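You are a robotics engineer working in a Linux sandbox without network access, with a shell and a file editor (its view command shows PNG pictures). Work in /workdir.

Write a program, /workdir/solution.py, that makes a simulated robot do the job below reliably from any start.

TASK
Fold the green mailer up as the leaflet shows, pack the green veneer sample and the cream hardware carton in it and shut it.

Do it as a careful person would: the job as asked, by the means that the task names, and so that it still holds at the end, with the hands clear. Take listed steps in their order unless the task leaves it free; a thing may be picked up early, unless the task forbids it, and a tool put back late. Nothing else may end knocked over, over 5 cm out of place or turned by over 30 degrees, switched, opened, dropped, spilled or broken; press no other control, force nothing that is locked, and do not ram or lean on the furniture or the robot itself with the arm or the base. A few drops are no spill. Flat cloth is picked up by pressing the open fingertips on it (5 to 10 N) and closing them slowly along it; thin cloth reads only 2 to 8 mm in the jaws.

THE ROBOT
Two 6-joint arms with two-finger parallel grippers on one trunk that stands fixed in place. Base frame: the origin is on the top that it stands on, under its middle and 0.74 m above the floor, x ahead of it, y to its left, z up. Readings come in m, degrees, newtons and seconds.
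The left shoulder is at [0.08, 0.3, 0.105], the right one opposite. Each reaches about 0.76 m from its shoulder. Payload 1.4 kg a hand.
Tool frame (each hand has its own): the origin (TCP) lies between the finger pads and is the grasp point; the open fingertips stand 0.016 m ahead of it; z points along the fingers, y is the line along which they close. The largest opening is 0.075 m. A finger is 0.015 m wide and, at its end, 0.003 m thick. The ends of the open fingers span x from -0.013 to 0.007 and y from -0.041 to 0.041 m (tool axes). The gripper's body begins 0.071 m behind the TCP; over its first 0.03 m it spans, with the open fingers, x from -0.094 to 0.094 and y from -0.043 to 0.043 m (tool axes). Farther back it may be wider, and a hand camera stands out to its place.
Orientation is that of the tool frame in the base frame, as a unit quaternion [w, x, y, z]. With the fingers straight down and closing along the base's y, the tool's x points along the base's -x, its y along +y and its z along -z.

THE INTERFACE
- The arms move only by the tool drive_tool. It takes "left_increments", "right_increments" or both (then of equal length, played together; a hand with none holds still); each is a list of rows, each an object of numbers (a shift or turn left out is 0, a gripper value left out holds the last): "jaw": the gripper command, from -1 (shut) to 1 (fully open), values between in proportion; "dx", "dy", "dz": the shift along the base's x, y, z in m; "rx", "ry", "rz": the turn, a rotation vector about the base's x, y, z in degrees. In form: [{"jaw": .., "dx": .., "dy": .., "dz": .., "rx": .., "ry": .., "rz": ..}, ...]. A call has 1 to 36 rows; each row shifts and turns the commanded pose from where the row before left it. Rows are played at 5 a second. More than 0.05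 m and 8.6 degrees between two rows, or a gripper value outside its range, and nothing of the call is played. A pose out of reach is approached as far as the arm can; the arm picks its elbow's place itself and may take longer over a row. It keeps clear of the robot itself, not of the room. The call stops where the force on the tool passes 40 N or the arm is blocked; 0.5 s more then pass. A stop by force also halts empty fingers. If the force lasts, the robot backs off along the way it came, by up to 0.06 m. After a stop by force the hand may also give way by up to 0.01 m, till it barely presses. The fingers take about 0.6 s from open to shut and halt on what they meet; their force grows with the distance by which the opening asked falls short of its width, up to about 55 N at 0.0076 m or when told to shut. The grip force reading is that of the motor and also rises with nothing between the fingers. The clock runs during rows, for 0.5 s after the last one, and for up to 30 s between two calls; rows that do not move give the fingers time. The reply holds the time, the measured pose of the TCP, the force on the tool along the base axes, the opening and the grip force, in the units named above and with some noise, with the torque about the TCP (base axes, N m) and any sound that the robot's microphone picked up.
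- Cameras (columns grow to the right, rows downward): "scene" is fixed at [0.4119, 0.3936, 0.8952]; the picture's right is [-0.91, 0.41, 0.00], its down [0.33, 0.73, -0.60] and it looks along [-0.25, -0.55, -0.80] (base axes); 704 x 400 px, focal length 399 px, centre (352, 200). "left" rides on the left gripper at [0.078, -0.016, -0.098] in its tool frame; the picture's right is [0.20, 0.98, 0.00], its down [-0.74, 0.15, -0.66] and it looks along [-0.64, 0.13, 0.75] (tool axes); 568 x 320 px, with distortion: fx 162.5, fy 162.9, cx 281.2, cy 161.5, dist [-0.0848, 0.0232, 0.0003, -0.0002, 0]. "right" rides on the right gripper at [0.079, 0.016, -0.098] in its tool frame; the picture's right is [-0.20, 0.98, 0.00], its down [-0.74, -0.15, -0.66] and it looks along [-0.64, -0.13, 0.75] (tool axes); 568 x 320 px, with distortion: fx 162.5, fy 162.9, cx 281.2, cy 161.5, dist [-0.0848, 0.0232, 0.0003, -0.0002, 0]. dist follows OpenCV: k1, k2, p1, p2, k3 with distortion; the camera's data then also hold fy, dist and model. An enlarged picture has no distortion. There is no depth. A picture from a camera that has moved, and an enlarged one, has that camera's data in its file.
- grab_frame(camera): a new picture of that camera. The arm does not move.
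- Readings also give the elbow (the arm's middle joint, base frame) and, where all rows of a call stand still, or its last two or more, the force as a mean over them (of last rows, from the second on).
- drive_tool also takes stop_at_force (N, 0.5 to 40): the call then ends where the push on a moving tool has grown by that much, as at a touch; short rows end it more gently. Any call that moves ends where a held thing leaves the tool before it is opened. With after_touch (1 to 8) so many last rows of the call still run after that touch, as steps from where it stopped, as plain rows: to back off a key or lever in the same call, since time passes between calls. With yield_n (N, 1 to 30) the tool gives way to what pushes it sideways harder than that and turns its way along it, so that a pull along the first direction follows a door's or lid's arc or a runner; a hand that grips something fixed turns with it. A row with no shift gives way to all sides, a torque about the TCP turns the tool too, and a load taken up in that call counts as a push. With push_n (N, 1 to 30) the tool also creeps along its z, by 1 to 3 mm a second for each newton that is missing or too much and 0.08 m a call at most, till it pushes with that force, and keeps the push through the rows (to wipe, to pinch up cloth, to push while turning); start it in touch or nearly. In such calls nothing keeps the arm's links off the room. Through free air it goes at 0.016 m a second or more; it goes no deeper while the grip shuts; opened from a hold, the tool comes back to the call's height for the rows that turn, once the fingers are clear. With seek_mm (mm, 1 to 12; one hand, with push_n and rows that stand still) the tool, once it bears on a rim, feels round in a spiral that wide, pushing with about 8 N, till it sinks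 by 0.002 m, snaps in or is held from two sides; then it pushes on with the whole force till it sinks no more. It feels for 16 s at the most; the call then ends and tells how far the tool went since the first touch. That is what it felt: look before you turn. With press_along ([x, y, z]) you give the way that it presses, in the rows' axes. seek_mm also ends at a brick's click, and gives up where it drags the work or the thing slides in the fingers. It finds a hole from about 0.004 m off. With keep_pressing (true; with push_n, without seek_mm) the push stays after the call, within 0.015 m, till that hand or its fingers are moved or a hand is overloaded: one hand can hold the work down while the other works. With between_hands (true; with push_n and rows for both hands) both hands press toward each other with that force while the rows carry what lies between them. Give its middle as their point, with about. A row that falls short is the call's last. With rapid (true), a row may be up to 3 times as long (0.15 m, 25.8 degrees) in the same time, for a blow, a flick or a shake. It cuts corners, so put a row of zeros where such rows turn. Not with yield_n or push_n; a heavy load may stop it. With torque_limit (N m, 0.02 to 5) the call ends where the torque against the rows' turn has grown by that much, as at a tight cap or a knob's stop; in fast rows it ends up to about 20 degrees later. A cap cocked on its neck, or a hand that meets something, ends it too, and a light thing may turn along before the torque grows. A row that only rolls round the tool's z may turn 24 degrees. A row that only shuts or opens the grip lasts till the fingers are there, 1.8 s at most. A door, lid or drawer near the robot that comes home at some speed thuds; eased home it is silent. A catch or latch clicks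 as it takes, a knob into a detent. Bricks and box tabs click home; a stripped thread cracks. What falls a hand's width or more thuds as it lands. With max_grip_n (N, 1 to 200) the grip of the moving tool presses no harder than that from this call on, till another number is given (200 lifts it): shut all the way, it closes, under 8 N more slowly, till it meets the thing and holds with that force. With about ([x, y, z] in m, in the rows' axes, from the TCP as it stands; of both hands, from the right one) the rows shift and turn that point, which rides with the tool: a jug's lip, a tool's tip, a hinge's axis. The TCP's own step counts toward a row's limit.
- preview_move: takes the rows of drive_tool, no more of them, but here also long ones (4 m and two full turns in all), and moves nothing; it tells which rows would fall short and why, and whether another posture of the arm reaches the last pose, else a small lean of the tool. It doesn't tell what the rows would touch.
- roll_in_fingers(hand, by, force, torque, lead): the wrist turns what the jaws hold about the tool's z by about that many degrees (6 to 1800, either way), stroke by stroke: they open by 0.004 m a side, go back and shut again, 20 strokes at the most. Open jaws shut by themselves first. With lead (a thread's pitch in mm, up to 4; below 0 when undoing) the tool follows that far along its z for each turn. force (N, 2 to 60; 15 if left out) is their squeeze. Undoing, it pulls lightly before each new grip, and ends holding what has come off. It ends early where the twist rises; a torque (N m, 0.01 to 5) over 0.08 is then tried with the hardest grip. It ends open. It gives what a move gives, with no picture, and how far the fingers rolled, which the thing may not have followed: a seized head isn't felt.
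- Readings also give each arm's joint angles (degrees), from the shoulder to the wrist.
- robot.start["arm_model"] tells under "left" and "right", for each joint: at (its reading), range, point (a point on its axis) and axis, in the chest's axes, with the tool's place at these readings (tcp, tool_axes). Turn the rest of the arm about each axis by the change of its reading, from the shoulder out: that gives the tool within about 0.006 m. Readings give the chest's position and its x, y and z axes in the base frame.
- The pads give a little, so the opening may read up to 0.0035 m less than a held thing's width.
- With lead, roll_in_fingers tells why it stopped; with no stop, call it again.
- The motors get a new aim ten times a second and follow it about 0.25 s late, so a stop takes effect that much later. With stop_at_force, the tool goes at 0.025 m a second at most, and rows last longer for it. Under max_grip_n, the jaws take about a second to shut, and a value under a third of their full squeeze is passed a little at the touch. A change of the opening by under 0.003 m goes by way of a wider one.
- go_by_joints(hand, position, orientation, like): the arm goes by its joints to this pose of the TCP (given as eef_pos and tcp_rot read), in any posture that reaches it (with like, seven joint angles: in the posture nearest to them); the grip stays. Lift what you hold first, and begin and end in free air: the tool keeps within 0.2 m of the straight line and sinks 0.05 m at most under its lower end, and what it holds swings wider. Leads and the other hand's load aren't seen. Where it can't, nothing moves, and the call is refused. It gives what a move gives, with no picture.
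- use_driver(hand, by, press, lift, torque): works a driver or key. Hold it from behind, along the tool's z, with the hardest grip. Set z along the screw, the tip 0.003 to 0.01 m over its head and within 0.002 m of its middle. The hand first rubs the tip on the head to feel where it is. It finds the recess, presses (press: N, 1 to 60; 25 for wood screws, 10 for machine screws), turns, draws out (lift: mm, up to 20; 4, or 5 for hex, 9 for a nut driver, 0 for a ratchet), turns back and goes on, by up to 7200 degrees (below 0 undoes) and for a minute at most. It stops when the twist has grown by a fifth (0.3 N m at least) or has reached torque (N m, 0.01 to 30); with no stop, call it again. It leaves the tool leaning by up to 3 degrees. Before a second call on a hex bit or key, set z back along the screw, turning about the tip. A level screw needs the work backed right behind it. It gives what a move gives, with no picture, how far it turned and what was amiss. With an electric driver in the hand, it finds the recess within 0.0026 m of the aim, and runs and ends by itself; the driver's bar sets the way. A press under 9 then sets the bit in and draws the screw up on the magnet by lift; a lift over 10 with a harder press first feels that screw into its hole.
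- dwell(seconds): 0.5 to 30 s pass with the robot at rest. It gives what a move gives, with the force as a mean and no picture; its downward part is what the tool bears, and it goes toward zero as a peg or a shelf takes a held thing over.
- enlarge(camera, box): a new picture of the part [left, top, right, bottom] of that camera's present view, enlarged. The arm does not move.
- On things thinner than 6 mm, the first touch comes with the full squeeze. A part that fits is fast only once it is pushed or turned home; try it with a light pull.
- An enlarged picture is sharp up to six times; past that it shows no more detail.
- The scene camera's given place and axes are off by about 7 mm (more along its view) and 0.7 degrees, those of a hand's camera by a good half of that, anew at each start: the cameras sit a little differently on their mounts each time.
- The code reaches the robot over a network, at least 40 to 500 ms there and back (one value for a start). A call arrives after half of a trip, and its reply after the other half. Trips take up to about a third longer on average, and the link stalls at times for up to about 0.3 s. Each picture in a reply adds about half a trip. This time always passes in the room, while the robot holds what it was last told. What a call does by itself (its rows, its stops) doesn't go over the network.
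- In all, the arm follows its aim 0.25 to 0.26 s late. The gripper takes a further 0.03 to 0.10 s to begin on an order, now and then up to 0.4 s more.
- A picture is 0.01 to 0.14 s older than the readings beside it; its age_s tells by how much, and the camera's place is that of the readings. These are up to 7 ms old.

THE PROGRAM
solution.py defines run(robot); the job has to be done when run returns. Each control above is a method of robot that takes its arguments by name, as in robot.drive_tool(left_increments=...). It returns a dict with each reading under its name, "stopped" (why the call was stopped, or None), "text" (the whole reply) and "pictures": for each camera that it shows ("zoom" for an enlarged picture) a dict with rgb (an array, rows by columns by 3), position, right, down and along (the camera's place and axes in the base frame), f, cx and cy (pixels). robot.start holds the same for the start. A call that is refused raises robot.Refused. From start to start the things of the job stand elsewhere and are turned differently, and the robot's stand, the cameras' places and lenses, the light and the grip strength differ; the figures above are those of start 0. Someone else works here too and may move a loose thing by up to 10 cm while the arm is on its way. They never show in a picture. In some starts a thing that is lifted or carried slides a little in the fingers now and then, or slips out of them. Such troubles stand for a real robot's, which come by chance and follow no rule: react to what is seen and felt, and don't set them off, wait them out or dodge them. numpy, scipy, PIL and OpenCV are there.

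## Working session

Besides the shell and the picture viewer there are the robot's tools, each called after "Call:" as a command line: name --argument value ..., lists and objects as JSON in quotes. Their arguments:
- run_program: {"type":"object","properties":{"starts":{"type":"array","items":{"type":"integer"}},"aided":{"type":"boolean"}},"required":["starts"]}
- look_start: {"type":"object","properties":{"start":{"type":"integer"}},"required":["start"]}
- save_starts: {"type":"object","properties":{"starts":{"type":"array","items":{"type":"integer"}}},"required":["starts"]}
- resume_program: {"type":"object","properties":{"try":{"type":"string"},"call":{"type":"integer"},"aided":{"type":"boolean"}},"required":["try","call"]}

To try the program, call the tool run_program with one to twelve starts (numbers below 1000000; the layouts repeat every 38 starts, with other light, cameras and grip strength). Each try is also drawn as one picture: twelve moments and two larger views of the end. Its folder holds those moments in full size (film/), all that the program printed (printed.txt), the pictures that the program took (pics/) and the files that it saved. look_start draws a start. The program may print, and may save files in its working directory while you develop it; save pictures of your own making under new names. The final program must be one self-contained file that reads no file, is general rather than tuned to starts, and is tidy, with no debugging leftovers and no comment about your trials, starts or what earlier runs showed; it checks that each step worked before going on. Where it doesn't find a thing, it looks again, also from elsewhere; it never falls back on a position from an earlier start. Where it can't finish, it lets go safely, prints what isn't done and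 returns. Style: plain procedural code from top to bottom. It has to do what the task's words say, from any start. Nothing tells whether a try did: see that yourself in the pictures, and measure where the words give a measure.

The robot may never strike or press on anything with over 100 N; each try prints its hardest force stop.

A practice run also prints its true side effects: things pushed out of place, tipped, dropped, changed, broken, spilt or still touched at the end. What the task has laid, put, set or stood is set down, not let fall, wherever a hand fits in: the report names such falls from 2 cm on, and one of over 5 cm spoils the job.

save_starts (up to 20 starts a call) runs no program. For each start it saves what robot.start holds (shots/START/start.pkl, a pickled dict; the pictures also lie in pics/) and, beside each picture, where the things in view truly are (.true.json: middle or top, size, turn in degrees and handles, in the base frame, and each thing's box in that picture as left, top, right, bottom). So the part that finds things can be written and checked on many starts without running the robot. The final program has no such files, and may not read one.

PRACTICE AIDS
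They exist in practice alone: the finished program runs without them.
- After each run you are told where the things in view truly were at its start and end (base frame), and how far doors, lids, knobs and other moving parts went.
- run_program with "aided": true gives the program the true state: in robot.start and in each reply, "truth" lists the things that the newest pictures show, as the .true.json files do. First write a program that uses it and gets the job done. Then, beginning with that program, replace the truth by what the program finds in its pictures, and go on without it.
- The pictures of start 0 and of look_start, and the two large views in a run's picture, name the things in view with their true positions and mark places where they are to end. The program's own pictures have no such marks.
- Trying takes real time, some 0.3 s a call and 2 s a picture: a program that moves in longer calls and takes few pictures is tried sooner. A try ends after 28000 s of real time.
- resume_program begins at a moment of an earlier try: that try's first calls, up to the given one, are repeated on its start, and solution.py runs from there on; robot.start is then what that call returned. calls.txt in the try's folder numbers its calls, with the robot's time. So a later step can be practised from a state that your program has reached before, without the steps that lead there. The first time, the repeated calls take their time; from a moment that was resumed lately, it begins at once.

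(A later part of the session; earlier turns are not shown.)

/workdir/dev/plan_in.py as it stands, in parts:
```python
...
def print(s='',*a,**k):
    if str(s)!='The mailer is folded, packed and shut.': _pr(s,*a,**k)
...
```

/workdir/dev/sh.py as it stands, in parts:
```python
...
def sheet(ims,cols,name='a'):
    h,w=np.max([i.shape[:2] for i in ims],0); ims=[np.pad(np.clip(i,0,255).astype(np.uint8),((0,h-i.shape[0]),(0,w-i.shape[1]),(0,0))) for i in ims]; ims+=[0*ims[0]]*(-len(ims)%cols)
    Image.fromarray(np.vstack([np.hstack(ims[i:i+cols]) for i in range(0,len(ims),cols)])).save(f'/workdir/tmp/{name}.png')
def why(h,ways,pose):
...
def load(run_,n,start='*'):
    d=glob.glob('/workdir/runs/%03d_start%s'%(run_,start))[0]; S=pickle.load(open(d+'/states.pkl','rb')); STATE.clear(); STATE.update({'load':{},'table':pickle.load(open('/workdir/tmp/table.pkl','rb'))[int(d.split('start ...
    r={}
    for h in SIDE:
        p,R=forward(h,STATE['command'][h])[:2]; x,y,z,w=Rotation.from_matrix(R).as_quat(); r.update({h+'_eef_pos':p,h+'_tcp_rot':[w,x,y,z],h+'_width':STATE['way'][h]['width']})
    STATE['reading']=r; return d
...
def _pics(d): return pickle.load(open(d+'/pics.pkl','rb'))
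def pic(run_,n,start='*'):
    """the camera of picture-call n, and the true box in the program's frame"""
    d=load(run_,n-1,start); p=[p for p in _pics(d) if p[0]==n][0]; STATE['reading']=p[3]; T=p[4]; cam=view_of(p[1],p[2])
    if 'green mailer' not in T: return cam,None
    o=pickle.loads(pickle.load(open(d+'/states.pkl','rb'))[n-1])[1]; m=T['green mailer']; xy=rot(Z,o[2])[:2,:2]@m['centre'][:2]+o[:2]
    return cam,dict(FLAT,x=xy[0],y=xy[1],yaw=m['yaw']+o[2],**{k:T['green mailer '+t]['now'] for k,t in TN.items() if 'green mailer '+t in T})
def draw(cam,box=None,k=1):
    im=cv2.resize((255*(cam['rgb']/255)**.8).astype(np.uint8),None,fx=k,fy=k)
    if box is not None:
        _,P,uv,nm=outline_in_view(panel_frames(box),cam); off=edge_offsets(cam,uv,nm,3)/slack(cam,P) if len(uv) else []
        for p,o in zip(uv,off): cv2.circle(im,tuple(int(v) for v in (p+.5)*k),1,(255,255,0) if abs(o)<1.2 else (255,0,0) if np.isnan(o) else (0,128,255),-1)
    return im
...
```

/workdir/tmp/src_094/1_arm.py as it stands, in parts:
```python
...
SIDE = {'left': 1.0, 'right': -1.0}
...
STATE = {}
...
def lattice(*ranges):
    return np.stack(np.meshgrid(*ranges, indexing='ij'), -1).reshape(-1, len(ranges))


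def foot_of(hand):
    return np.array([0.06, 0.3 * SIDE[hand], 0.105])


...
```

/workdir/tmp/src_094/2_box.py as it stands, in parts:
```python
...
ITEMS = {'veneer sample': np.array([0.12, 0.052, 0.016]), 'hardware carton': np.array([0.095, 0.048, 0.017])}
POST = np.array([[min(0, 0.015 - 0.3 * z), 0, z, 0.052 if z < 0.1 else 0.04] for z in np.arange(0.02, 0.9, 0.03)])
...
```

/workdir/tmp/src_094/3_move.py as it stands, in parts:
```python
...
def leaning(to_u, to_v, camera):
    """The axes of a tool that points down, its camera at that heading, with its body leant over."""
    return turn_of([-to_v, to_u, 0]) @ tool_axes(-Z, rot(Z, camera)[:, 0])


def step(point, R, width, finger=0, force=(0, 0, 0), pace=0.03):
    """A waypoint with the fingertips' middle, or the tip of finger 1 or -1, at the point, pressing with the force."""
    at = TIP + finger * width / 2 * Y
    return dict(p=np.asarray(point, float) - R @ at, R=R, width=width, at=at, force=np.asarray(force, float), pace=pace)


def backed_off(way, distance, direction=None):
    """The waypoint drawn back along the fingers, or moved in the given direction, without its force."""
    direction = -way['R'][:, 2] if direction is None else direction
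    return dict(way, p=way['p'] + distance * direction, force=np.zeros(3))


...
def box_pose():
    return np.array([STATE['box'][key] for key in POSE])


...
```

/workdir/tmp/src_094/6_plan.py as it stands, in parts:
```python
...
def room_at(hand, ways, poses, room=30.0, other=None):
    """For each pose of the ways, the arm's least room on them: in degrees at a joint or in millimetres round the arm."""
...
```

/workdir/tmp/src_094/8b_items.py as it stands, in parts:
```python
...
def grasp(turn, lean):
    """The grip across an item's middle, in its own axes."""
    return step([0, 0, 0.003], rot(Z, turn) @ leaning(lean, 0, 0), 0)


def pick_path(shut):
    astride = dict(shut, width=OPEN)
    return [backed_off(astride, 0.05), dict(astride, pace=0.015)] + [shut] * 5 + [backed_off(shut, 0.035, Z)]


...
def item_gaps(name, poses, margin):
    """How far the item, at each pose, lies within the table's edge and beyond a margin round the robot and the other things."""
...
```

```bash
cd /workdir; ./lt 094 319 | tail -60 | cut -c1-200; cat dev/sh.py
```

```text
319: #61rafrwa drag3(6,-8) ! 63 stopped in row 10 (right hand): the force on the tool p E#65 A MOVE WAS CUT SHORT #74rafrwa drag3(0,-10) #79rafrwa #85rafrwa #91rafrwa #100rafrwa #106rafrwa #112rafrwa 
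"""offline shell: exec this, then boot(n)"""
import os; os.environ['OMP_NUM_THREADS']=os.environ['OPENBLAS_NUM_THREADS']='1'
import sys,glob,time,pickle,json
from PIL import Image
sys.path.insert(0,'/workdir/dev'); from mock import Mock
for _f in sorted(glob.glob('/workdir/src/*.py')): exec(compile(open(_f).read(),_f,'exec'))
np.set_printoptions(precision=3,suppress=True,linewidth=170)
def boot(n):
    g=globals(); g['N']=n
    if 'OUT' not in g: exec(open('/workdir/dev/plan_in.py').read(),g)
    g['do_job']=g['find_mailer']; STATE.clear(); run(Mock(n))
def sheet(ims,cols,name='a'):
    h,w=np.max([i.shape[:2] for i in ims],0); ims=[np.pad(np.clip(i,0,255).astype(np.uint8),((0,h-i.shape[0]),(0,w-i.shape[1]),(0,0))) for i in ims]; ims+=[0*ims[0]]*(-len(ims)%cols)
    Image.fromarray(np.vstack([np.hstack(ims[i:i+cols]) for i in range(0,len(ims),cols)])).save(f'/workdir/tmp/{name}.png')
def why(h,ways,pose):
    L=[]
    for i,w in enumerate(at_pose(ways,pose)):
        q=true_inverse(h,w['p'],w['R']); B=arm_balls(h,q,w['width'])
        for qq in (q,postures(h,[w])[0]): m=np.minimum(qq-JOINT_LOW,JOINT_HIGH-qq); L.append((m.min(),'J%d'%(m.argmin()+1),i))
        for a,b,n,k in ((B[:15],B[15:20],'own',10),(B,POST,'post',0),(B[:15],np.array([[*foot_of(h)[:2],.03,.045]]),'foot',0),(B,item_balls(),'item',0)): L.append((1000*ball_gap(a,b)+k,n,i))
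        L+=[(1000*(B[10:,2]-B[10:,3]).min(),'table',i),(1000*(leaflet_distance(B[:,:3])-B[:,3]).min()-8,'leaf',i)]
    seen={}
    for v,n,i in sorted(L): seen.setdefault(n,'%d%s@%d'%(v,n,i))
    return ' '.join(list(seen.values())[:3])
def gapwhy(hand,ways,ow,pose,**k):
    a,b=[arm_balls(h,postures(h,at_pose([backed_off(w,0) for w in p],pose)),0) for h,p in((hand,ways),(OTHER[hand],ow))]
    d=np.linalg.norm(a[:,:,None,None,:3]-b[...,:3],axis=-1)-a[:,:,None,None,3]-b[...,3]; l=np.vstack([a,b]); c=(card_distance(panel_frames(lying_at(pose,dict(STATE['box'],**k))),l[...,:3])-l[...,3]); c[:,:16]=1
    return 'gap%d w%db%d-w%db%d'%(1000*d.min()+20,*np.unravel_index(d.argmin(),d.shape))+' card%d w%db%d'%(1000*c.min()+10,*np.unravel_index(c.argmin(),c.shape))
def diag(jobs,helps,top=2,**k):
    for hand,side,ways in jobs:
        P=PLACES; r=room_at(hand,ways,P); r[r>0]=np.minimum(r[r>0],2*mailer_room(P[r>0])); L=[]
        for hold in HOLDS:
            if hold[0]!=hand: ow=helps(hold,side); b=room_at(hold[0],hold_path(hold,easy_wall())[:3:2]+ow,P,r); L.append((b.max(),(b>5).sum(),hold,b.argmax()))
        for v,n,hold,i in sorted(L)[::-1][:top]:
            ow=helps(hold,side)
            print(hand[0],'alone%d'%r.max(),*(('%.0f n%d'%(v,n),hold[1:],P[i],why(hand,ways,P[i]),'/',why(hold[0],hold_path(hold,easy_wall())[:3:2]+ow,P[i]),gapwhy(hand,ways,ow,P[i],**k)) if v>0 else '-'))
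            if v<=0: break
from functools import lru_cache
def seg(a,b,d=4): a,b=np.array(a,float),np.array(b,float); return np.linspace(a,b,max(2,int(np.linalg.norm(b-a)/d)+1))
@lru_cache(99)
def cloud(w,s=-1):
    """balls in the tool frame, mm"""
    P=[]
    for z in (16,13,10,6,2,-2,-6,-10,-15,-20,-25,-30,-35,-40,-45,-50,-57):
        x0=np.interp(-z,[-16,0,20,37,47,51],[-4,-19,-38,-55,-75,-95]); t=np.interp(-z,[-16,0,12,20,35,50,58],[3,4.5,7,10,16,22,24])
        for sg in(1,-1):
            for y in ((w/2+t,) if w<3 else (w/2,w/2+t)): P.append(seg((x0,sg*y,z),(8,sg*y,z),5 if z>-12 else 9))
    for z in(-58,-72,-86):
        c=[(-96,-44,z),(8,-44,z),(8,44,z),(-96,44,z)]
        for a,b in zip(c,c[1:]+c[:1]): P.append(seg(a,b,9))
    P=np.vstack(P); P=np.c_[P,0*P[:,0]]
    B=[(-44,0,-100,29),(-44,0,-125,29),(-80,0,-95,18),(-44,0,-166,42),(85,-16*s,-108,17)]+[(*p,5) for p in seg((-15,0,-122),(70,-16*s,-112),10)]
    return np.vstack([P,B])/1000
def pts(way,s=-1):
    c=cloud(round(way['width']*1000),s); return way['p']+c[:,:3]@way['R'].T,c[:,3]
def gaps(way,box,s=-1,names=NAMES):
    P,r=pts(way,s); F=panel_frames(box); d={n:1000*(card_distance(F,P,[n])-r).min() for n in names}; d['table']=1000*(P[:,2]-r).min(); return d
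def near(way,lim=8,s=-1,**ang): return ' '.join('%s:%d'%(k,v) for k,v in gaps(way,dict(FLAT,**ang),s).items() if v<lim)
def load(run_,n,start='*'):
    d=glob.glob('/workdir/runs/%03d_start%s'%(run_,start))[0]; S=pickle.load(open(d+'/states.pkl','rb')); STATE.clear(); STATE.update({'load':{},'table':pickle.load(open('/workdir/tmp/table.pkl','rb'))[int(d.split('start')[1])%38],**pickle.loads(S[n])[0]})
    r={}
    for h in SIDE:
        p,R=forward(h,STATE['command'][h])[:2]; x,y,z,w=Rotation.from_matrix(R).as_quat(); r.update({h+'_eef_pos':p,h+'_tcp_rot':[w,x,y,z],h+'_width':STATE['way'][h]['width']})
    STATE['reading']=r; return d
TN={'front':'front wall','back':'back wall','lid':'lid','tuck':'tuck flap'}
for t_,s_ in (('+','right'),('-','left')): TN.update({'outer'+t_:s_+' outer wall','top'+t_:s_+' wall top','inner'+t_:s_+' inner wall','front ear'+t_:s_+' front ear','back ear'+t_:s_+' back ear','wing'+t_:s_+' lid wing'})
@lru_cache(4)
def _pics(d): return pickle.load(open(d+'/pics.pkl','rb'))
def pic(run_,n,start='*'):
    """the camera of picture-call n, and the true box in the program's frame"""
    d=load(run_,n-1,start); p=[p for p in _pics(d) if p[0]==n][0]; STATE['reading']=p[3]; T=p[4]; cam=view_of(p[1],p[2])
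    if 'green mailer' not in T: return cam,None
    o=pickle.loads(pickle.load(open(d+'/states.pkl','rb'))[n-1])[1]; m=T['green mailer']; xy=rot(Z,o[2])[:2,:2]@m['centre'][:2]+o[:2]
    return cam,dict(FLAT,x=xy[0],y=xy[1],yaw=m['yaw']+o[2],**{k:T['green mailer '+t]['now'] for k,t in TN.items() if 'green mailer '+t in T})
def draw(cam,box=None,k=1):
    im=cv2.resize((255*(cam['rgb']/255)**.8).astype(np.uint8),None,fx=k,fy=k)
    if box is not None:
        _,P,uv,nm=outline_in_view(panel_frames(box),cam); off=edge_offsets(cam,uv,nm,3)/slack(cam,P) if len(uv) else []
        for p,o in zip(uv,off): cv2.circle(im,tuple(int(v) for v in (p+.5)*k),1,(255,255,0) if abs(o)<1.2 else (255,0,0) if np.isnan(o) else (0,128,255),-1)
    return im
def fail(n): STATE.clear(); STATE.update(pickle.load(open('/workdir/tmp/fail%d.pkl'%n,'rb')))
```

View /workdir/runs/094_start319/film.png

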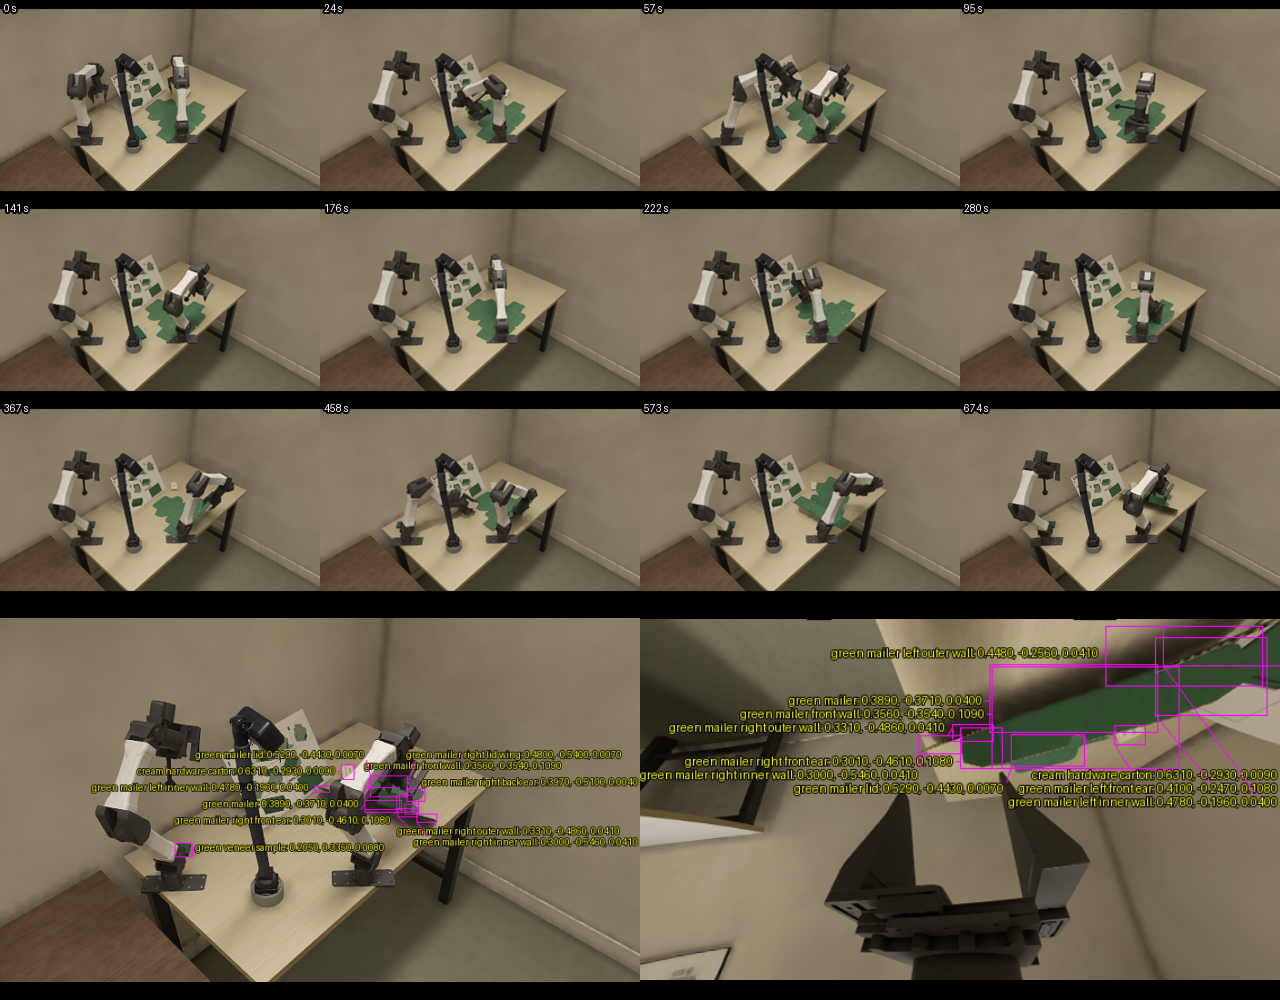

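```bash
cd /workdir; sed -n 1,290p src/8_steps.py; sed -n 1,45p src/9_run.py
```

```text
# ---------------------------------------------------------------- holding and sliding the mailer

def held(wall, **options):
    """The holding hand's waypoint, for the pose at which it has the mailer."""
    return at_pose([front_hold(STATE['hold'], wall, **options)], STATE['held at'])[0]


def hold_wall(wall, **options):
    move(STATE['hold'][0], [held(wall, **options)], rest=1)
    STATE['box']['front'] = wall


def release(kept_upright=False):
    """Let go of the front wall; it springs back unless something keeps it upright."""
    if STATE['hold']:
        wall = 84 if kept_upright else easy_wall() if STATE['folded'] else min(68, STATE['box']['front'])
        hold = STATE['hold']
        STATE.update(hold=None, grips={})
        STATE['box']['front'] = wall if wall > 80 else min(60, wall)
        away, astride, shut = at_pose(hold_path(hold, wall)[:3], STATE['held at'])
        move(hold[0], [shut, astride, astride, away])


def take_hold(hold):
    if hold != STATE['hold']:
        if STATE['hold']:
            release()
            rest(OTHER[hold[0]])
            look('front', hand=hold[0])
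        path, lower = hold_path(hold, easy_wall()), hold_path(hold, 57)
        can_stoop = room_at(hold[0], lower[:3], box_pose()[None])[0] > 1
        if STATE['box']['front'] < (42 if can_stoop else 48):
            attempt(raise_front_wall, 'front')
            look('front', hand=STATE['worker'])
        rest(OTHER[hold[0]])
        if STATE['box']['front'] < 54 and can_stoop:
            path = lower + path[-1:]
        visit(hold[0], on_box(path), rest=1, max_grip_n=200)
        if not 0.001 < opening(hold[0]) < 0.005:
            raise Trouble('the front wall is not in the jaws')
        STATE.update({'hold': hold, 'held at': box_pose(), 'grips': {hold[0]: 0.0008}})
        STATE['box']['front'] = easy_wall()


def lift_free():
    """Lift the mailer off what it has caught on, and set it down again."""
    hand, wall = STATE['hold'][0], STATE['box']['front']
    move(hand, [held(52, lift=0.11) if STATE['box']['back'] < 20 else held(wall, lift=0.03)], rest=3)
    hold_wall(wall)


def bring(goal, last_hold=None, leeway=1):
    """Slide the mailer to the goal by its front wall, changing the hold where an arm runs out of room."""
    for strokes in range(10):
        if lies_at(goal, min(1, leeway + 0.1 * strokes)):
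            return
        stroke = next_stroke(goal, last_hold)
        if not stroke:
            drag_toward(goal)
            continue
        (hold, count, poses), wall = stroke, easy_wall()
        take_hold(hold)
        rest(OTHER[hold[0]])
        offset = STATE['held at'] - box_pose()
        move(hold[0], [held(wall)] + [at_pose([front_hold(hold, wall)], pose + offset)[0] for pose in poses[1:count]], rest=1)
        STATE.update({'held at': poses[count - 1] + offset, 'box': dict(lying_at(poses[count - 1], STATE['box']), front=wall)})
        if lag(hold[0]) > 0.012:
            lift_free()
        look()
    raise Trouble('the mailer does not come to where it is needed')


def arrange(jobs, helps, **angles):
    """Lay the mailer where one of the jobs can be done, and give that job and the hold for it."""
    job, hold, goal, room = reachable_place(jobs, helps, **angles)
    bring(goal, hold, 0.3 if 0 < room < 8 else 1)
    return (*job, hold)


def in_order(job_for, favoured):
    """The two sides in the order for a job: a favoured one first, unless the other leaves the arms far more room."""
    rooms = dict.fromkeys('+-', 0)
    for tag in rooms:
        with suppress(Trouble):
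            rooms[tag] = reachable_place(*job_for(tag))[3] * (2.5 if tag in favoured else 1)
    return sorted(rooms, key=rooms.get, reverse=True)


def side_of(name):
    return 1 if name[-1] == '+' else -1


def expect(side, **angles):
    """Note the angles that the panels on that side should now have."""
    STATE['box'].update({name.replace('_', ' ') + ('+' if side > 0 else '-'): angle for name, angle in angles.items()})


def jobs_for(ways, sides=(1, -1)):
    """The ways for the + side as jobs on the given sides, each for the hand that faces that side while the lid is away."""
    return [(hand, -SIDE[hand], mirrored(ways, -SIDE[hand])) for hand in SIDE if -SIDE[hand] in sides]


def clear_of_mailer(hand, way):
    balls = tool_balls(hand, way['p'], way['R'], way['width'])
    return (card_distance(panel_frames(STATE['box']), balls[:, :3], NAMES[1:]) - balls[:, 3]).min() > -0.006


def drag(spots, start, goal, force=5):
    """Press a finger on one of the spots of a thing and slide that from the start to the goal."""
    release()
    poses = np.linspace(start, goal, 6)
    for spot, lean in product(spots, (20, 36)):
        options = [(hand, step(spot, leaning(*angles), 0, force=-force * Z, pace=0.02))
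                   for angles in lattice(*[(0, lean, -lean)] * 2, range(0, 360, 30)) for hand in SIDE]
        rooms = [room_at(hand, [press, backed_off(press, 0.04)], poses, 15 * press['R'][2, 2] ** 4).min()
                 * clear_of_mailer(hand, at_pose([press], start)[0]) for hand, press in options]
        if max(rooms) > 1:
            break
    else:
        raise Trouble('no hand can slide it')
    hand, press = options[np.argmax(rooms)]
    first, last = at_pose([press], start) + at_pose([press], goal)
    pull = press['force'] + 0.9 * force * unit(last['p'] - first['p'])
    rest(OTHER[hand])
    STATE['worker'] = hand
    visit(hand, [backed_off(first, 0.04), backed_off(first, 0.008), dict(first, pace=0.004),
                 dict(first, force=pull), dict(last, force=pull),
                 last, backed_off(last, 0), backed_off(last, 0.04)])


def drag_toward(goal):
    """Slide the mailer a part of the way to the goal with a finger on its bottom."""
    shift = (goal - box_pose()) * [1, 1, 0]
    if np.linalg.norm(shift) < 0.02:
        raise Trouble('there is no way to turn the mailer')
    nearer = box_pose() + shift * min(1, 0.08 / np.linalg.norm(shift))
    drag([[0, -0.01, CARD + sum(ITEMS[name][2] for name in STATE['packed'])]], box_pose(), nearer)
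    STATE['box'] = lying_at(nearer, STATE['box'])
    look(hand=STATE['worker'])


# ---------------------------------------------------------------- the folds

def raise_front_wall(name):
    """Pinch the front wall up or bend it on; where no hand has room for that, drag the blank. A grip that fails gives way to another."""
    wall = STATE['box'][name]
    failed = [tried for tried, angle in STATE['pinches'] if wall < angle + 5]
    bias = (0, 2.5, -1.5, 4.5)[sum(map(bool, failed)) % 4]
    path = pinch_path(wall, 0.03, bias) if wall < 35 else overfold_path(wall, 0.03)
    options = list(product(SIDE, (1, -1)))
    shifts = lattice(*[np.arange(-12, 13) * 0.02] * 2, [0])
    poses, shifted = box_pose() + shifts, shifts.any(1)
    clear = np.minimum(np.where(shifted, mailer_room(poses), 10), hold_room(poses).max(1) - 3)
    if wall > 5:
        clear[~shifted] = 10
    rooms = np.array([room_at(hand, mirrored(path, side), poses, np.minimum(clear, 10)) for hand, side in options])
    failures = np.array([[failed.count(option)] for option in options]) + failed.count(None) * shifted
    merits = rooms - (4 if wall < 5 else 9) * shifted - 10 * np.linalg.norm(shifts, axis=1) - 3 * failures
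    k, i = np.unravel_index(np.where(rooms > 0, merits, -999).argmax(), rooms.shape)
    hand, side = options[k]
    if rooms[k, i] <= 0:
        raise Trouble('no hand reaches the front wall')
    if shifted[i]:
        STATE['pinches'].append((None, wall))
        drag([[0, 0.045, CARD]], box_pose(), poses[i], (8, 5, 12)[failed.count(None) % 3])
        return STATE['box'].update(zip(POSE, poses[i]))
    if hand != STATE['worker']:
        STATE['worker'] = hand
        rest(OTHER[hand])
        look(hand=hand)
    STATE['pinches'].append((options[k], wall))
    ways = on_box(mirrored(path, side))
    if wall < 35:
        visit(hand, ways, max_grip_n=22)
    else:
        visit(hand, ways[:5], max_grip_n=22)
        move(hand, ways[5:], max_grip_n=200)
    STATE['box'][name] = wall + 20 if wall < 35 else 65


def lay_between_arms(_):
    """Slide the blank to where its back wall can be raised."""
    hold, goal = back_wall_place()[2:]
    bring(goal, hold)
    release()


def raise_back_wall(name):
    """One hand lifts the blank so that the other can take a wing; then it presses the bottom down while the other folds."""
    top, (hand, side, ways), hold, goal = back_wall_place()
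    bring(goal, hold)
    take_hold(hold)
    beside, astride, shut, low = on_box(ways[:4])
    travel(hand, beside)
    for lift in (0.12, 0.145, 0.095, 0.17):
        move(hold[0], [held(52, lift=lift)], rest=3)
        move(hand, [astride, shut], rest=2, max_grip_n=200)
        if opening(hand) > 0.001:
            break
        move(hand, [astride, beside])
    else:
        return hold_wall(68)
    move_hands({hand: [low], hold[0]: [held(68)]})
    STATE['box'].update({'front': 68, name: 18})
    expect(side, wing=15)
    STATE['bent wings'].add('+' if side > 0 else '-')
    release()
    press = on_box(press_path(hold, top > 100))
    visit(hold[0], press)
    move(hand, on_box(ways[4:]))
    move(hold[0], press[2::-1])
    STATE['box'][name] = 0.8 * top - 41
    STATE['worker'] = hand


def overfold_back_wall(name):
    hand, _, ways, hold = arrange(jobs_for(back_push_path(STATE['box'][name])), lambda hold, side: press_path(hold, True), back=114)
    release()
    press = on_box(press_path(hold, True))
    travel(hand, on_box(ways)[0])
    visit(hold[0], press)
    move(hand, on_box(ways[1:]))
    move(hold[0], press[2::-1])
    STATE['box'][name] = 52


def back_wall_place():
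    """How far the back wall can be folded by its wing, and the job, the hold and the mailer's pose for that."""
    choices = []
    for top, heading in ((116, 197), (97, 197), (86, 190), (84, 180)):
        with suppress(Trouble):
            choices.append((top, *best_place(jobs_for(wing_catch(heading) + back_path(top, heading)),
                                             lambda hold, side: [front_hold(hold, 52, 0.13)] + press_path(hold, top > 100),
                                             thorough=False)))
            if choices[-1][4] > 6:
                break
    if not choices:
        raise Trouble('there is no place where the back wall can be raised')
    return max(choices, key=lambda choice: choice[4])[:4]


def fold_ear(name):
    jobs = [job for path in ear_paths(name.split()[0]) for job in jobs_for(path, [side_of(name)])]
    hand, _, ways, hold = arrange(jobs, lambda hold, side: [front_hold(hold, 90, press=12)])
    take_hold(hold)
    hold_wall(90, press=12)
    visit(hand, on_box(ways))
    STATE['box'][name] = 60


def flap_job(name):
    return jobs_for(flap_path(), [side_of(name)]), lambda hold, side: [front_hold(hold, 70, 0.075), front_hold(hold, 54, press=8)]


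def raise_flap(name):
    """One hand lifts the blank so that the other gets under the side flap."""
    hand, _, ways, hold = arrange(*flap_job(name))
    take_hold(hold)
    ways = on_box(ways)
    visit(hand, ways[:2])
    hold_wall(70, lift=0.075)
    move(hand, ways[2:3])
    move_hands({hand: ways[3:4] * 3, hold[0]: [held(60, lift=0.025), held(54), held(54, press=8)]})
    move(hand, ways[4:])
    STATE['box'].update(front=55, back=STATE['box']['back'] - 4)
    expect(side_of(name), outer=58, front_ear=80, back_ear=72)


def first_wall_job(name):
    """The job of rolling this wall first, and the other hand's ways for it."""
    def helps(hold, side):
        holds = [front_hold(hold, 68, press=8), front_hold(hold, 84.5, press=10), hold_path(hold, 84)[0]]
        return holds + mirrored(ear_path_up(STATE['box']['back'], 87) + both_ears_path(), -side)
    return jobs_for(roll_path(True) + latch_path() + seat_path(), [side_of(name)]), helps


def stays_rolled(name):
    """Whether the side wall is seen to hold, although its tabs were not heard; it is pressed home later."""
    return min(STATE['box'][panel] for panel in (name, 'top' + name[-1], 'back')) > 72


def roll_first_wall(name):
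    """While the rolling hand keeps the front wall upright, the other rights the back wall by an ear and then grips both ears."""
    if stays_rolled(name):
        return STATE['folded'].append(name)
    hand, side, _, hold = arrange(*first_wall_job(name))
    if STATE['box']['back'] < 48:
        nudge_back_wall(hold[0], -side)
        hand, side, _, hold = arrange(*first_wall_job(name))
    ways, other = mirrored(roll_path(True), side), hold[0]
# ---------------------------------------------------------------- the job

def free_hands():
    """Let go of everything and draw both hands back; the hand that holds the mailer first lays it down."""
    stand_still()
    holder = STATE['hold'] and opening(STATE['hold'][0]) > 0.0008 and STATE['hold'][0]
    for hand in sorted(SIDE, key=lambda hand: hand == holder):
        try:
            if hand == holder:
                STATE['way'][hand]['width'] = 0
                release()
            elif arm_room(hand, joints(hand), opening(hand), STATE['box']) < 0.02:
                let_go(hand)
        except Trouble:
            with suppress(Trouble):
                let_go(hand)
    STATE['hold'] = None
    for hand in SIDE:
        settle(hand)


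def attempt(action, *arguments, **options):
    """Do something; where it goes wrong, free the hands. Tells whether it ran through."""
    try:
        action(*arguments, **options)
        return True
    except (Trouble, STATE['robot'].Refused) as trouble:
        print('%s: %s.' % (action.__name__.replace('_', ' ').capitalize(), trouble))
        STATE['mishaps'].append(box_pose())
        free_hands()
        return False


def try_step(action, name, *unsure):
    """Try the action and look at its outcome; after a mishap, find the mailer anew. Tells whether the action ran through."""
    done = attempt(action, name)
    if not (done and attempt(look, *unsure, hand=STATE['worker'])):
        hand = nearer_hand(box_pose())
        if not attempt(look, *unsure, 'front', 'back', hand=hand):
            rest(hand)
            look(*unsure, 'front', 'back', hand=OTHER[hand])
    return done


def fold(action, name, least=None, tries=6):
```

```bash
cd /workdir; ./lt 094 319 | fold -w 200; ./lt 094 319 185-237 | cut -c1-170; ./lt 094 322 | fold -w 200 | head -3; ./lt 094 322 28-56 | cut -c1-170
```

```text
319: #61rafrwa drag3(6,-8) ! 63 stopped in row 10 (right hand): the force on the tool p E#65 A MOVE WAS CUT SHORT #74rafrwa drag3(0,-10) #79rafrwa #85rafrwa #91rafrwa #100rafrwa #106rafrwa #112rafrwa 
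#150rabawa #164ovbawa #192foeaf- E#195 THE FRONT WALL IS NOT IN THE JAWS l#204 r 0.20 l#207 r 0.11 l#212 r 0.26 E#212 THE MAILER DOES NOT LOOK AS EXPECTED l#221 l 0.15 l#224 l 0.26 l#231 l 0.38 E#231 
THE MAILER DOES NOT LOOK AS EXPECTED END#237 t674 real985
.186 ov897 l[-3 -5 -2]F[-1 -2 12]w0; .188 ov898 r[-1 0 0]F[1 2 1]w0; .189 ov899 l[-2 1 -4]F[0 -2 0]w0; l#192 l 0.77 M32,-32,-133 F60 B53; >#192 fold_ear front ear-; plan 
322: drag17(6,-4) drag17(12,0) E#48 NO HAND CAN SLIDE IT drag17(12,0) E#55 NO HAND CAN SLIDE IT drag17(12,0) E#62 NO HAND CAN SLIDE IT drag17(12,0) E#69 NO HAND CAN SLIDE IT #74rafrwa #87rafrwa #93raf
rwa #99rafrwa #155rabawa #170foeaf- #192foeab- #203foeaf+ #216foeab+ #222raflo+ #236raflo- #261rofiwao- ! 296 heard: click, click #301rosewao+ ! 315 heard: click, click #319sewao+ #325sewao- #347puin 
l#362 r 0.62 #371puin drag17(12,-2) E#376 NO HAND CAN SLIDE IT #387puin drag17(12,-2) E#390 NO HAND CAN SLIDE IT #399puin drag17(12,0) E#402 NO HAND CAN SLIDE IT #411puin drag17(12,0) E#415 NO HAND CA
cal#28 l 10 off [0 0 0]; loc#33 v [8 -48 41]; loc#39 h [4 13 27]; plan l13(24,-10,-60) 1 100; drag17(6,-4); .42 dr802 l[2 -1 -1]F[1 1 0]w0; loc#48 h [4 22 22]; drag17(12,
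```

```bash
cd /workdir; cat > tmp/t1.py <<'E'
exec(open('dev/sh.py').read())
load(94,48,322)
name='hardware carton'
print(STATE['items'],STATE['last seen'],box_pose(),[foot_of(h) for h in SIDE],POST[:2])
pose=STATE['items'].pop(name,None)
if pose is None: pose=np.array([.04,.217,23.])
print('gaps',item_gaps(name,pose,0.003))
grips=list(product(SIDE,(0,180),(0,15,30,45,-15,-30,-45)))
print([(g,round(float(r),1)) for g in grips for r in [room_at(g[0],pick_path(grasp(*g[1:])),pose[None],15)[0]] if r>-15])
spots=ITEMS[name]*lattice([0,.3,-.3],[0,.25,-.25],[1])
t=time.time()
for spot,lean in product(spots[[0,3,6]],(20,36,50)):
    options=[(hand,angles,step(spot,leaning(*angles),0,force=-5*Z,pace=.02)) for angles in lattice(*[(0,lean,-lean)]*2,range(0,360,30)) for hand in SIDE]
    poses=pose+np.array([[0,0,0],[.02,0,0],[.04,0,0],[.06,0,0],[.09,0,0],[.12,0,0]])
    rooms=np.array([room_at(h,[p,backed_off(p,.04)],poses,15*p['R'][2,2]**4) for h,a,p in options])
    cm=np.minimum.accumulate(rooms,1)
    k=rooms[:,0].argmax()
    print(spot,lean,cm.max(0),options[k][:2],why(options[k][0],[options[k][2]],pose),'%.1fs'%(time.time()-t))
E
timeout 100 python3 tmp/t1.py; sed -n '/^def room_at/,/^def /p' src/6_plan.py; grep -n "^\(Put aside\|loc\|drag\)" runs/094_start322/printed.txt | head; grep -n -i "moved\|someone" runs/094_start322/*.txt | head -3
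```

```text
{'veneer sample': array([ 0.075, -0.481, 41.   ])} {'veneer sample': array([ 0.075, -0.481, 41.   ]), 'hardware carton': array([ 0.042,  0.216, 21.9  ])} [ 0.224 -0.174 93.767] [array([0.06 , 0.3  , 0.105]), array([ 0.06 , -0.3  ,  0.105])] [[0.    0.    0.02  0.052]
 [0.    0.    0.05  0.052]]
gaps [ 0.139  0.148  0.146 -0.001]
[(('left', 0, 45), 0.0), (('left', 0, -15), -7.0), (('left', 0, -30), -6.6), (('left', 180, 15), 0.0), (('left', 180, 30), 0.0), (('left', 180, 45), 0.0), (('right', 0, 0), 0.0), (('right', 0, 15), 0.0), (('right', 0, 30), 0.0), (('right', 0, 45), 0.0), (('right', 180, 0), 0.0), (('right', 180, 15), 0.0), (('right', 180, -15), 0.0), (('right', 180, -30), 0.0), (('right', 180, -45), 0.0)]
[0.    0.    0.017] 20 [0. 0. 0. 0. 0. 0.] ('right', array([0, 0, 0])) -8post@0 0J4@0 40table@0 0.4s
[0.    0.    0.017] 36 [0. 0. 0. 0. 0. 0.] ('right', array([0, 0, 0])) -8post@0 0J4@0 40table@0 0.8s
[0.    0.    0.017] 50 [0. 0. 0. 0. 0. 0.] ('right', array([0, 0, 0])) -8post@0 0J4@0 40table@0 1.1s
[0.028 0.    0.017] 20 [0. 0. 0. 0. 0. 0.] ('right', array([0, 0, 0])) -13J3@0 -9post@0 40table@0 1.5s
[0.028 0.    0.017] 36 [0. 0. 0. 0. 0. 0.] ('right', array([0, 0, 0])) -13J3@0 -9post@0 40table@0 1.9s
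[0.028 0.    0.017] 50 [0. 0. 0. 0. 0. 0.] ('right', array([0, 0, 0])) -13J3@0 -9post@0 40table@0 2.3s
[-0.028  0.     0.017] 20 [0. 0. 0. 0. 0. 0.] ('right', array([0, 0, 0])) -7post@0 3J4@0 40table@0 2.6s
[-0.028  0.     0.017] 36 [0. 0. 0. 0. 0. 0.] ('right', array([0, 0, 0])) -7post@0 3J4@0 40table@0 3.0s
[-0.028  0.     0.017] 50 [0. 0. 0. 0. 0. 0.] ('right', array([0, 0, 0])) -7post@0 3J4@0 40table@0 3.3s
def room_at(hand, ways, poses, room=30.0, other=None):
    """For each pose of the ways, the arm's least room on them: in degrees at a joint or in millimetres round the arm."""
    room, turns = np.zeros(len(poses)) + room, rot(Z, poses[:, 2])
    if len(poses) > BATCH:
        return np.concatenate([room_at(hand, ways, poses[i:i + BATCH], room[i:i + BATCH], other) for i in range(0, len(poses), BATCH)])
    for exact, way in product((False, True), ways):
        live = np.flatnonzero(room > 0)
        if not len(live):
            break
        p, R = turns[live] @ way['p'] + poses[live] * [1, 1, 0], turns[live] @ way['R']
        if exact:
            q = true_inverse(hand, p, R)
            aim = pressing(hand, q, way['at'], turns[live] @ way['force'])
            room[live] = np.min([room[live], joint_room(q), joint_room(aim), 1000 * body_gap(hand, aim),
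                                 1000 * arm_room(hand, q, way['width'], other=other)], 0)
        else:
            room[live[joint_room(inverse(hand, p, R)) < -3]] = 0
    return room


def mailer_room(poses):
1:Put aside: no hand can slide it.
2:Put aside: no hand can slide it.
3:Put aside: no hand can slide it.
4:Put aside: no hand can slide it.
runs/094_start322/log.txt:192: moved#364 v r
```

```bash
cd /workdir; cat > tmp/t2.py <<'E'
exec(open('dev/sh.py').read())
d='/workdir/runs/094_start319'
ims=[]
for p in _pics(d):
    if 160<=p[0]<=207:
        cam,b=pic(94,p[0],319); T=p[4]
        print(p[0],p[1],b and {k:round(b[k],3) for k in('x','y','yaw','front','back','lid','wing+','wing-')},T.get('green mailer',{}).get('centre'))
        ims.append(draw(cam))
sheet(ims[:6],3)
E
timeout 60 python3 tmp/t2.py; grep -n -A14 "#192 fold_ear" runs/094_start319/printed.txt | cut -c1-200; sed -n '/^def easy_wall/,/^def /p;/^def hold_path/,/^def /p;/^def front_hold/,/^def /p;/^def let_go/,/^def /p' solution.py
```

```text
163 left None None
164 scene None None
170 left None None
171 scene None None
175 left None None
176 scene None None
181 right None None
182 scene None None
191 left None None
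192 scene None None
196 scene None None
203 right None None
204 scene None None
206 right None None
207 scene None None
def let_go(hand):
    """Open the fingers a little and draw them back."""
    take_pose(hand)
    way = dict(STATE['way'][hand], width=min(OPEN, opening(hand) + 0.02))
    for distance, along in product((0.07, 0.04, 0.02, 0), (2, 0)):
        away = backed_off(way, distance, unit(Z - along * way['R'][:, 2]))
        here, there = postures(hand, [way, away])
        if joint_room(there) > 0 and body_gap(hand, there) >= min(0.015, body_gap(hand, here)):
            return move(hand, [way, way, away])


# ---------------------------------------------------------------- seeing

def rim_samples(step=0.005):
def front_hold(hold, wall, lift=0, width=0, press=0):
    """The grip on the front wall. A hold is the hand, the side that it comes from and its fingers' heading."""
    _, side, heading = hold
    u = {135: 0.025, 85: -0.03}.get(heading, 0.04)
    way = backed_off(on_panel(grip(u, -0.08, heading, -1, width), 'front', front=wall), lift, Z)
    return mirrored([dict(way, force=-press * Z, at=(PANELS['front']['hinge'] + u * X - way['p']) @ way['R'])], side)[0]


def hold_path(hold, wall):
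def hold_path(hold, wall):
    astride = front_hold(hold, wall, width=0.04)
    return [backed_off(astride, 0.075), astride] + [front_hold(hold, wall)] * 3


def press_path(hold, far_forward):
def easy_wall():
    """The angle at which the front wall is held while the mailer is moved."""
    return (68, 83, 88)[min(2, len(STATE['folded']))]


def next_stroke(goal, last_hold):
```

View /workdir/tmp/a.png

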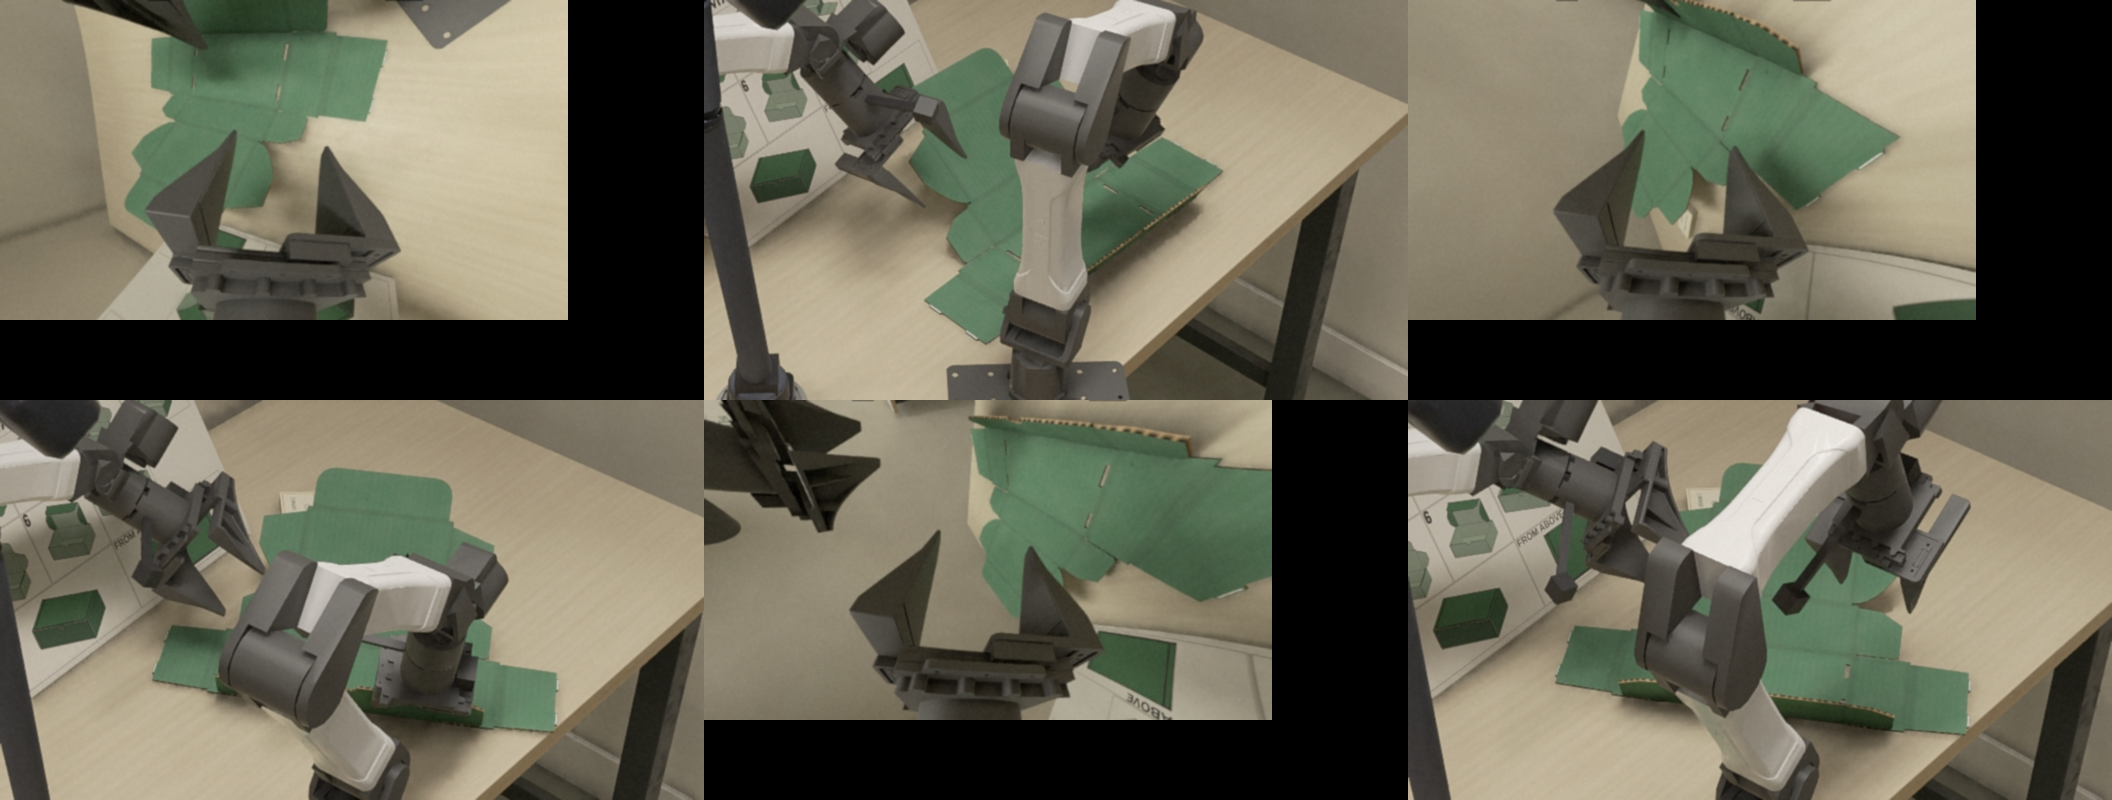

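```bash
cd /workdir; cat > tmp/t2.py <<'E'
exec(open('dev/sh.py').read())
sheet([draw(pic(94,n,319)[0]) for n in (182,191,192,196,203,204)],3)
for n in range(191,198):
    load(94,n,319); w=STATE['way']; print(n,box_pose(),round(STATE['box']['front']),round(STATE['box']['back']),STATE['hold'],{h:(w[h]['p'],w[h]['R'][:,2],w[h]['width']) for h in ['right']})
d='/workdir/runs/094_start322'
ns=[p[0] for p in _pics(d) if 34<=p[0]<=49]; print(ns)
sheet([draw(pic(94,n,322)[0]) for n in ns[-6:]],3,'b')
for n in range(39,45):
    load(94,n,322); w=STATE['way']; print(n,STATE['last seen'].get('hardware carton'),{h:(w[h]['p'],w[h]['R'][:,2],w[h]['width']) for h in ['left']})
E
timeout 60 python3 tmp/t2.py; grep -A12 "#192 fold_ear" runs/094_start319/log.txt | cut -c1-200; sed -n 191,197p runs/094_start319/calls.txt | cut -c1-200;  grep -B3 -A8 "drag17(6" runs/094_start322/log.txt | cut -c1-200; sed -n '/^def arm_room/,/^def /p;/^def body_gap/,/^def /p;/^def leaning/,/^def /p;/^def travel/,/^def /p;/^def visit/,/^def /p;/^def look(/,/^def /p' solution.py
```

```text
191 [   0.315   -0.32  -131.885] 60 52 None {'right': (array([ 0.364, -0.531,  0.14 ]), array([ 0.652,  0.365, -0.664]), 0)}
192 [   0.32    -0.324 -133.163] 60 53 None {'right': (array([ 0.364, -0.531,  0.14 ]), array([ 0.652,  0.365, -0.664]), 0)}
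193 [   0.32    -0.324 -133.163] 60 53 None {'right': (array([ 0.364, -0.531,  0.14 ]), array([ 0.652,  0.365, -0.664]), 0)}
194 [   0.32    -0.324 -133.163] 60 53 None {'right': (array([ 0.209, -0.298,  0.105]), array([ 0.388, -0.126, -0.913]), 0.04)}
195 [   0.32    -0.324 -133.163] 60 53 None {'right': (array([ 0.238, -0.308,  0.037]), array([ 0.388, -0.126, -0.913]), 0)}
196 [   0.32    -0.324 -133.163] 60 53 None {'right': (array([ 0.238, -0.308,  0.037]), array([ 0.388, -0.126, -0.913]), 0)}
197 [   0.32    -0.324 -133.163] 60 53 None {'right': (array([ 0.238, -0.307,  0.038]), array([ 0.387, -0.121, -0.914]), 0.0)}
[35, 37, 39, 44, 46, 48, 49]
39 [ 0.04   0.133 26.7  ] {'left': (array([0.112, 0.124, 0.172]), array([ 0.128, -0.438, -0.89 ]), 0.075)}
40 [ 0.04   0.133 26.7  ] {'left': (array([0.112, 0.124, 0.172]), array([ 0.128, -0.438, -0.89 ]), 0.075)}
41 [ 0.04   0.133 26.7  ] {'left': (array([0.04 , 0.134, 0.072]), array([ 0.,  0., -1.]), 0)}
42 [ 0.1    0.093 26.7  ] {'left': (array([0.1  , 0.094, 0.072]), array([ 0.,  0., -1.]), 0)}
43 [ 0.1    0.093 26.7  ] {'left': (array([0.16 , 0.117, 0.214]), array([ 0.236, -0.443, -0.865]), 0.075)}
44 [ 0.1    0.093 26.7  ] {'left': (array([0.16 , 0.117, 0.214]), array([ 0.236, -0.443, -0.865]), 0.075)}
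>#192 fold_ear front ear-
 plan l13(32,-31,-126) 1 100
  .195 ta714 r[0 0 1]F[ 1 -1  1]w0 
TROUBLE#195 the front wall is not in the jaws fold_ear>arrange>bring>take_hold
 state 
  .199 le585 r[ 0  0 -4]F[ 1  0 -1]w20 
 l#204 r 0.20 M42,-42,-116 F66 B-7
 l#207 r 0.11 M45,-37,-119 F60 fe-75
 l#212 r 0.26 M44,-38,-118 F66 fe-64
TROUBLE#212 the mailer does not look as expected look
 state 
 l#221 l 0.15 M45,-42,-113 F50 fe-13
 l#224 l 0.26 M37,-38,-116 F78 B0 fe-0
191 568.0 s grab_frame
192 568.5 s enlarge
193 573.1 s drive_tool
194 578.1 s drive_tool
195 581.3 s drive_tool
196 581.6 s enlarge
197 583.0 s go_by_joints
 loc#33 v [  8. -48.  41.]
 loc#39 h [ 4. 13. 27.]
 plan l13(24,-10,-60) 1 100
 drag17(6,-4)
  .42 dr802 l[ 2 -1 -1]F[1 1 0]w0 
 loc#48 h [ 4. 22. 22.]
 drag17(12,0)
TROUBLE#48 no hand can slide it drag
 state 
 loc#55 h [ 4. 22. 21.]
 drag17(12,0)
TROUBLE#55 no hand can slide it drag
def body_gap(hand, q):
    """How far the hand's corners keep from the upper arm and from the arms' feet, beyond what the robot itself allows."""
    p, R, places, axes = forward(hand, q)
    motor = places[..., 4:5, :] + 0.067 * SIDE[hand] * axes[..., 4:5, :]
    corners = np.concatenate([p[..., None, :] + HULL[:, :3] * [1, SIDE[hand], 1] @ np.swapaxes(R, -1, -2), motor], -2)
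    radii = np.r_[HULL[:, 3], 0.017]
    upper = with_radii(np.linspace(places[..., 1, :], places[..., 2, :], 6, axis=-2)[..., :5, :], [0.063, 0.06, 0.055, 0.045, 0.04])
    beyond = np.maximum(abs(np.where(Y, abs(corners), corners) - [0.06, 0.3, 0]) - [0.062, 0.127, 0.08], 0)
    camera = ball_gap(with_radii(corners[..., -2:-1, :], [0.007]), upper)
    return np.min([camera, ball_gap(with_radii(corners, radii), upper), (np.linalg.norm(beyond, axis=-1) - radii).min(-1)], 0)


def arm_gaps(hand, q, width, box=None, other=None):
def arm_room(hand, q, width, box=None, other=None):
    return arm_gaps(hand, q, width, box, other).min(-1)


# ---------------------------------------------------------------- moving

DEEPEST = 0.102


def tool_axes(along, camera_side):
def leaning(to_u, to_v, camera):
    """The axes of a tool that points down, its camera at that heading, with its body leant over."""
    return turn_of([-to_v, to_u, 0]) @ tool_axes(-Z, rot(Z, camera)[:, 0])


def step(point, R, width, finger=0, force=(0, 0, 0), pace=0.03):
def travel(hand, way):
    """Go through free air to the waypoint."""
    goal = postures(hand, [way])[0]
    corners = route(hand, goal, way['width']) or route(hand, goal, way['width'], 0.007) or route(hand, goal, way['width'], 0.007, 0.08)
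    if corners is None:
        raise Trouble('the %s arm finds no free way' % hand)
    q = np.vstack([np.linspace(a, b, 100) for a, b in zip(corners, corners[1:])])
    p, R = forward(hand, q)[:2]
    effort = np.max([np.linalg.norm(np.diff(p, axis=0), axis=1) / 0.04, abs(np.diff(q, axis=0)).max(1) / 9,
                     np.linalg.norm(turn_between(R[:-1], R[1:]), axis=1) / 8], 0)
    effort = np.r_[0, np.cumsum(effort)]
    marks = np.linspace(0, effort[-1], int(effort[-1]) + 2)[1:]
    q = np.column_stack([np.interp(marks, effort, column) for column in q.T])
    play({hand: (q, np.where(marks < marks[-1] / 3, min(way['width'], STATE['way'][hand]['width']), way['width']))})
    STATE['way'][hand] = way
    if lag(hand) > 0.012:
        settle(hand)


def visit(hand, ways, **options):
def visit(hand, ways, **options):
    travel(hand, ways[0])
    move(hand, ways[1:], **options)


def let_go(hand):
def look(*unsure, hand=None):
    """Measure the mailer with a free hand's camera; where the picture does not agree, look again from elsewhere."""
    hand = OTHER[STATE['hold'][0]] if STATE['hold'] else hand or nearer_hand(box_pose())
    free, cams, before = dict(dict.fromkeys(unsure, 15), x=0.006, y=0.006, yaw=2.5), [], STATE['box']
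    for enough in (0.68, 0.62, 0.5):
        q = mailer_views(hand)
        away = abs(q - STATE['command'][hand]).max(1, initial=0)
        merits = [insight(imagined(hand, posture), free) for posture in q] + np.minimum(away, 90) / (15 if cams else -60)
        with suppress(Trouble):
            go_to_best(hand, q, merits)
        cams = [snap(hand)] + cams + close_up() * (not cams)
        STATE['box'] = before
        share = measure(cams, unsure)
        if share > enough:
            return
        if share < 0.4:
            STATE['box'] = before
    raise Trouble('the mailer does not look as expected')


def mailer_moved(hand):
```

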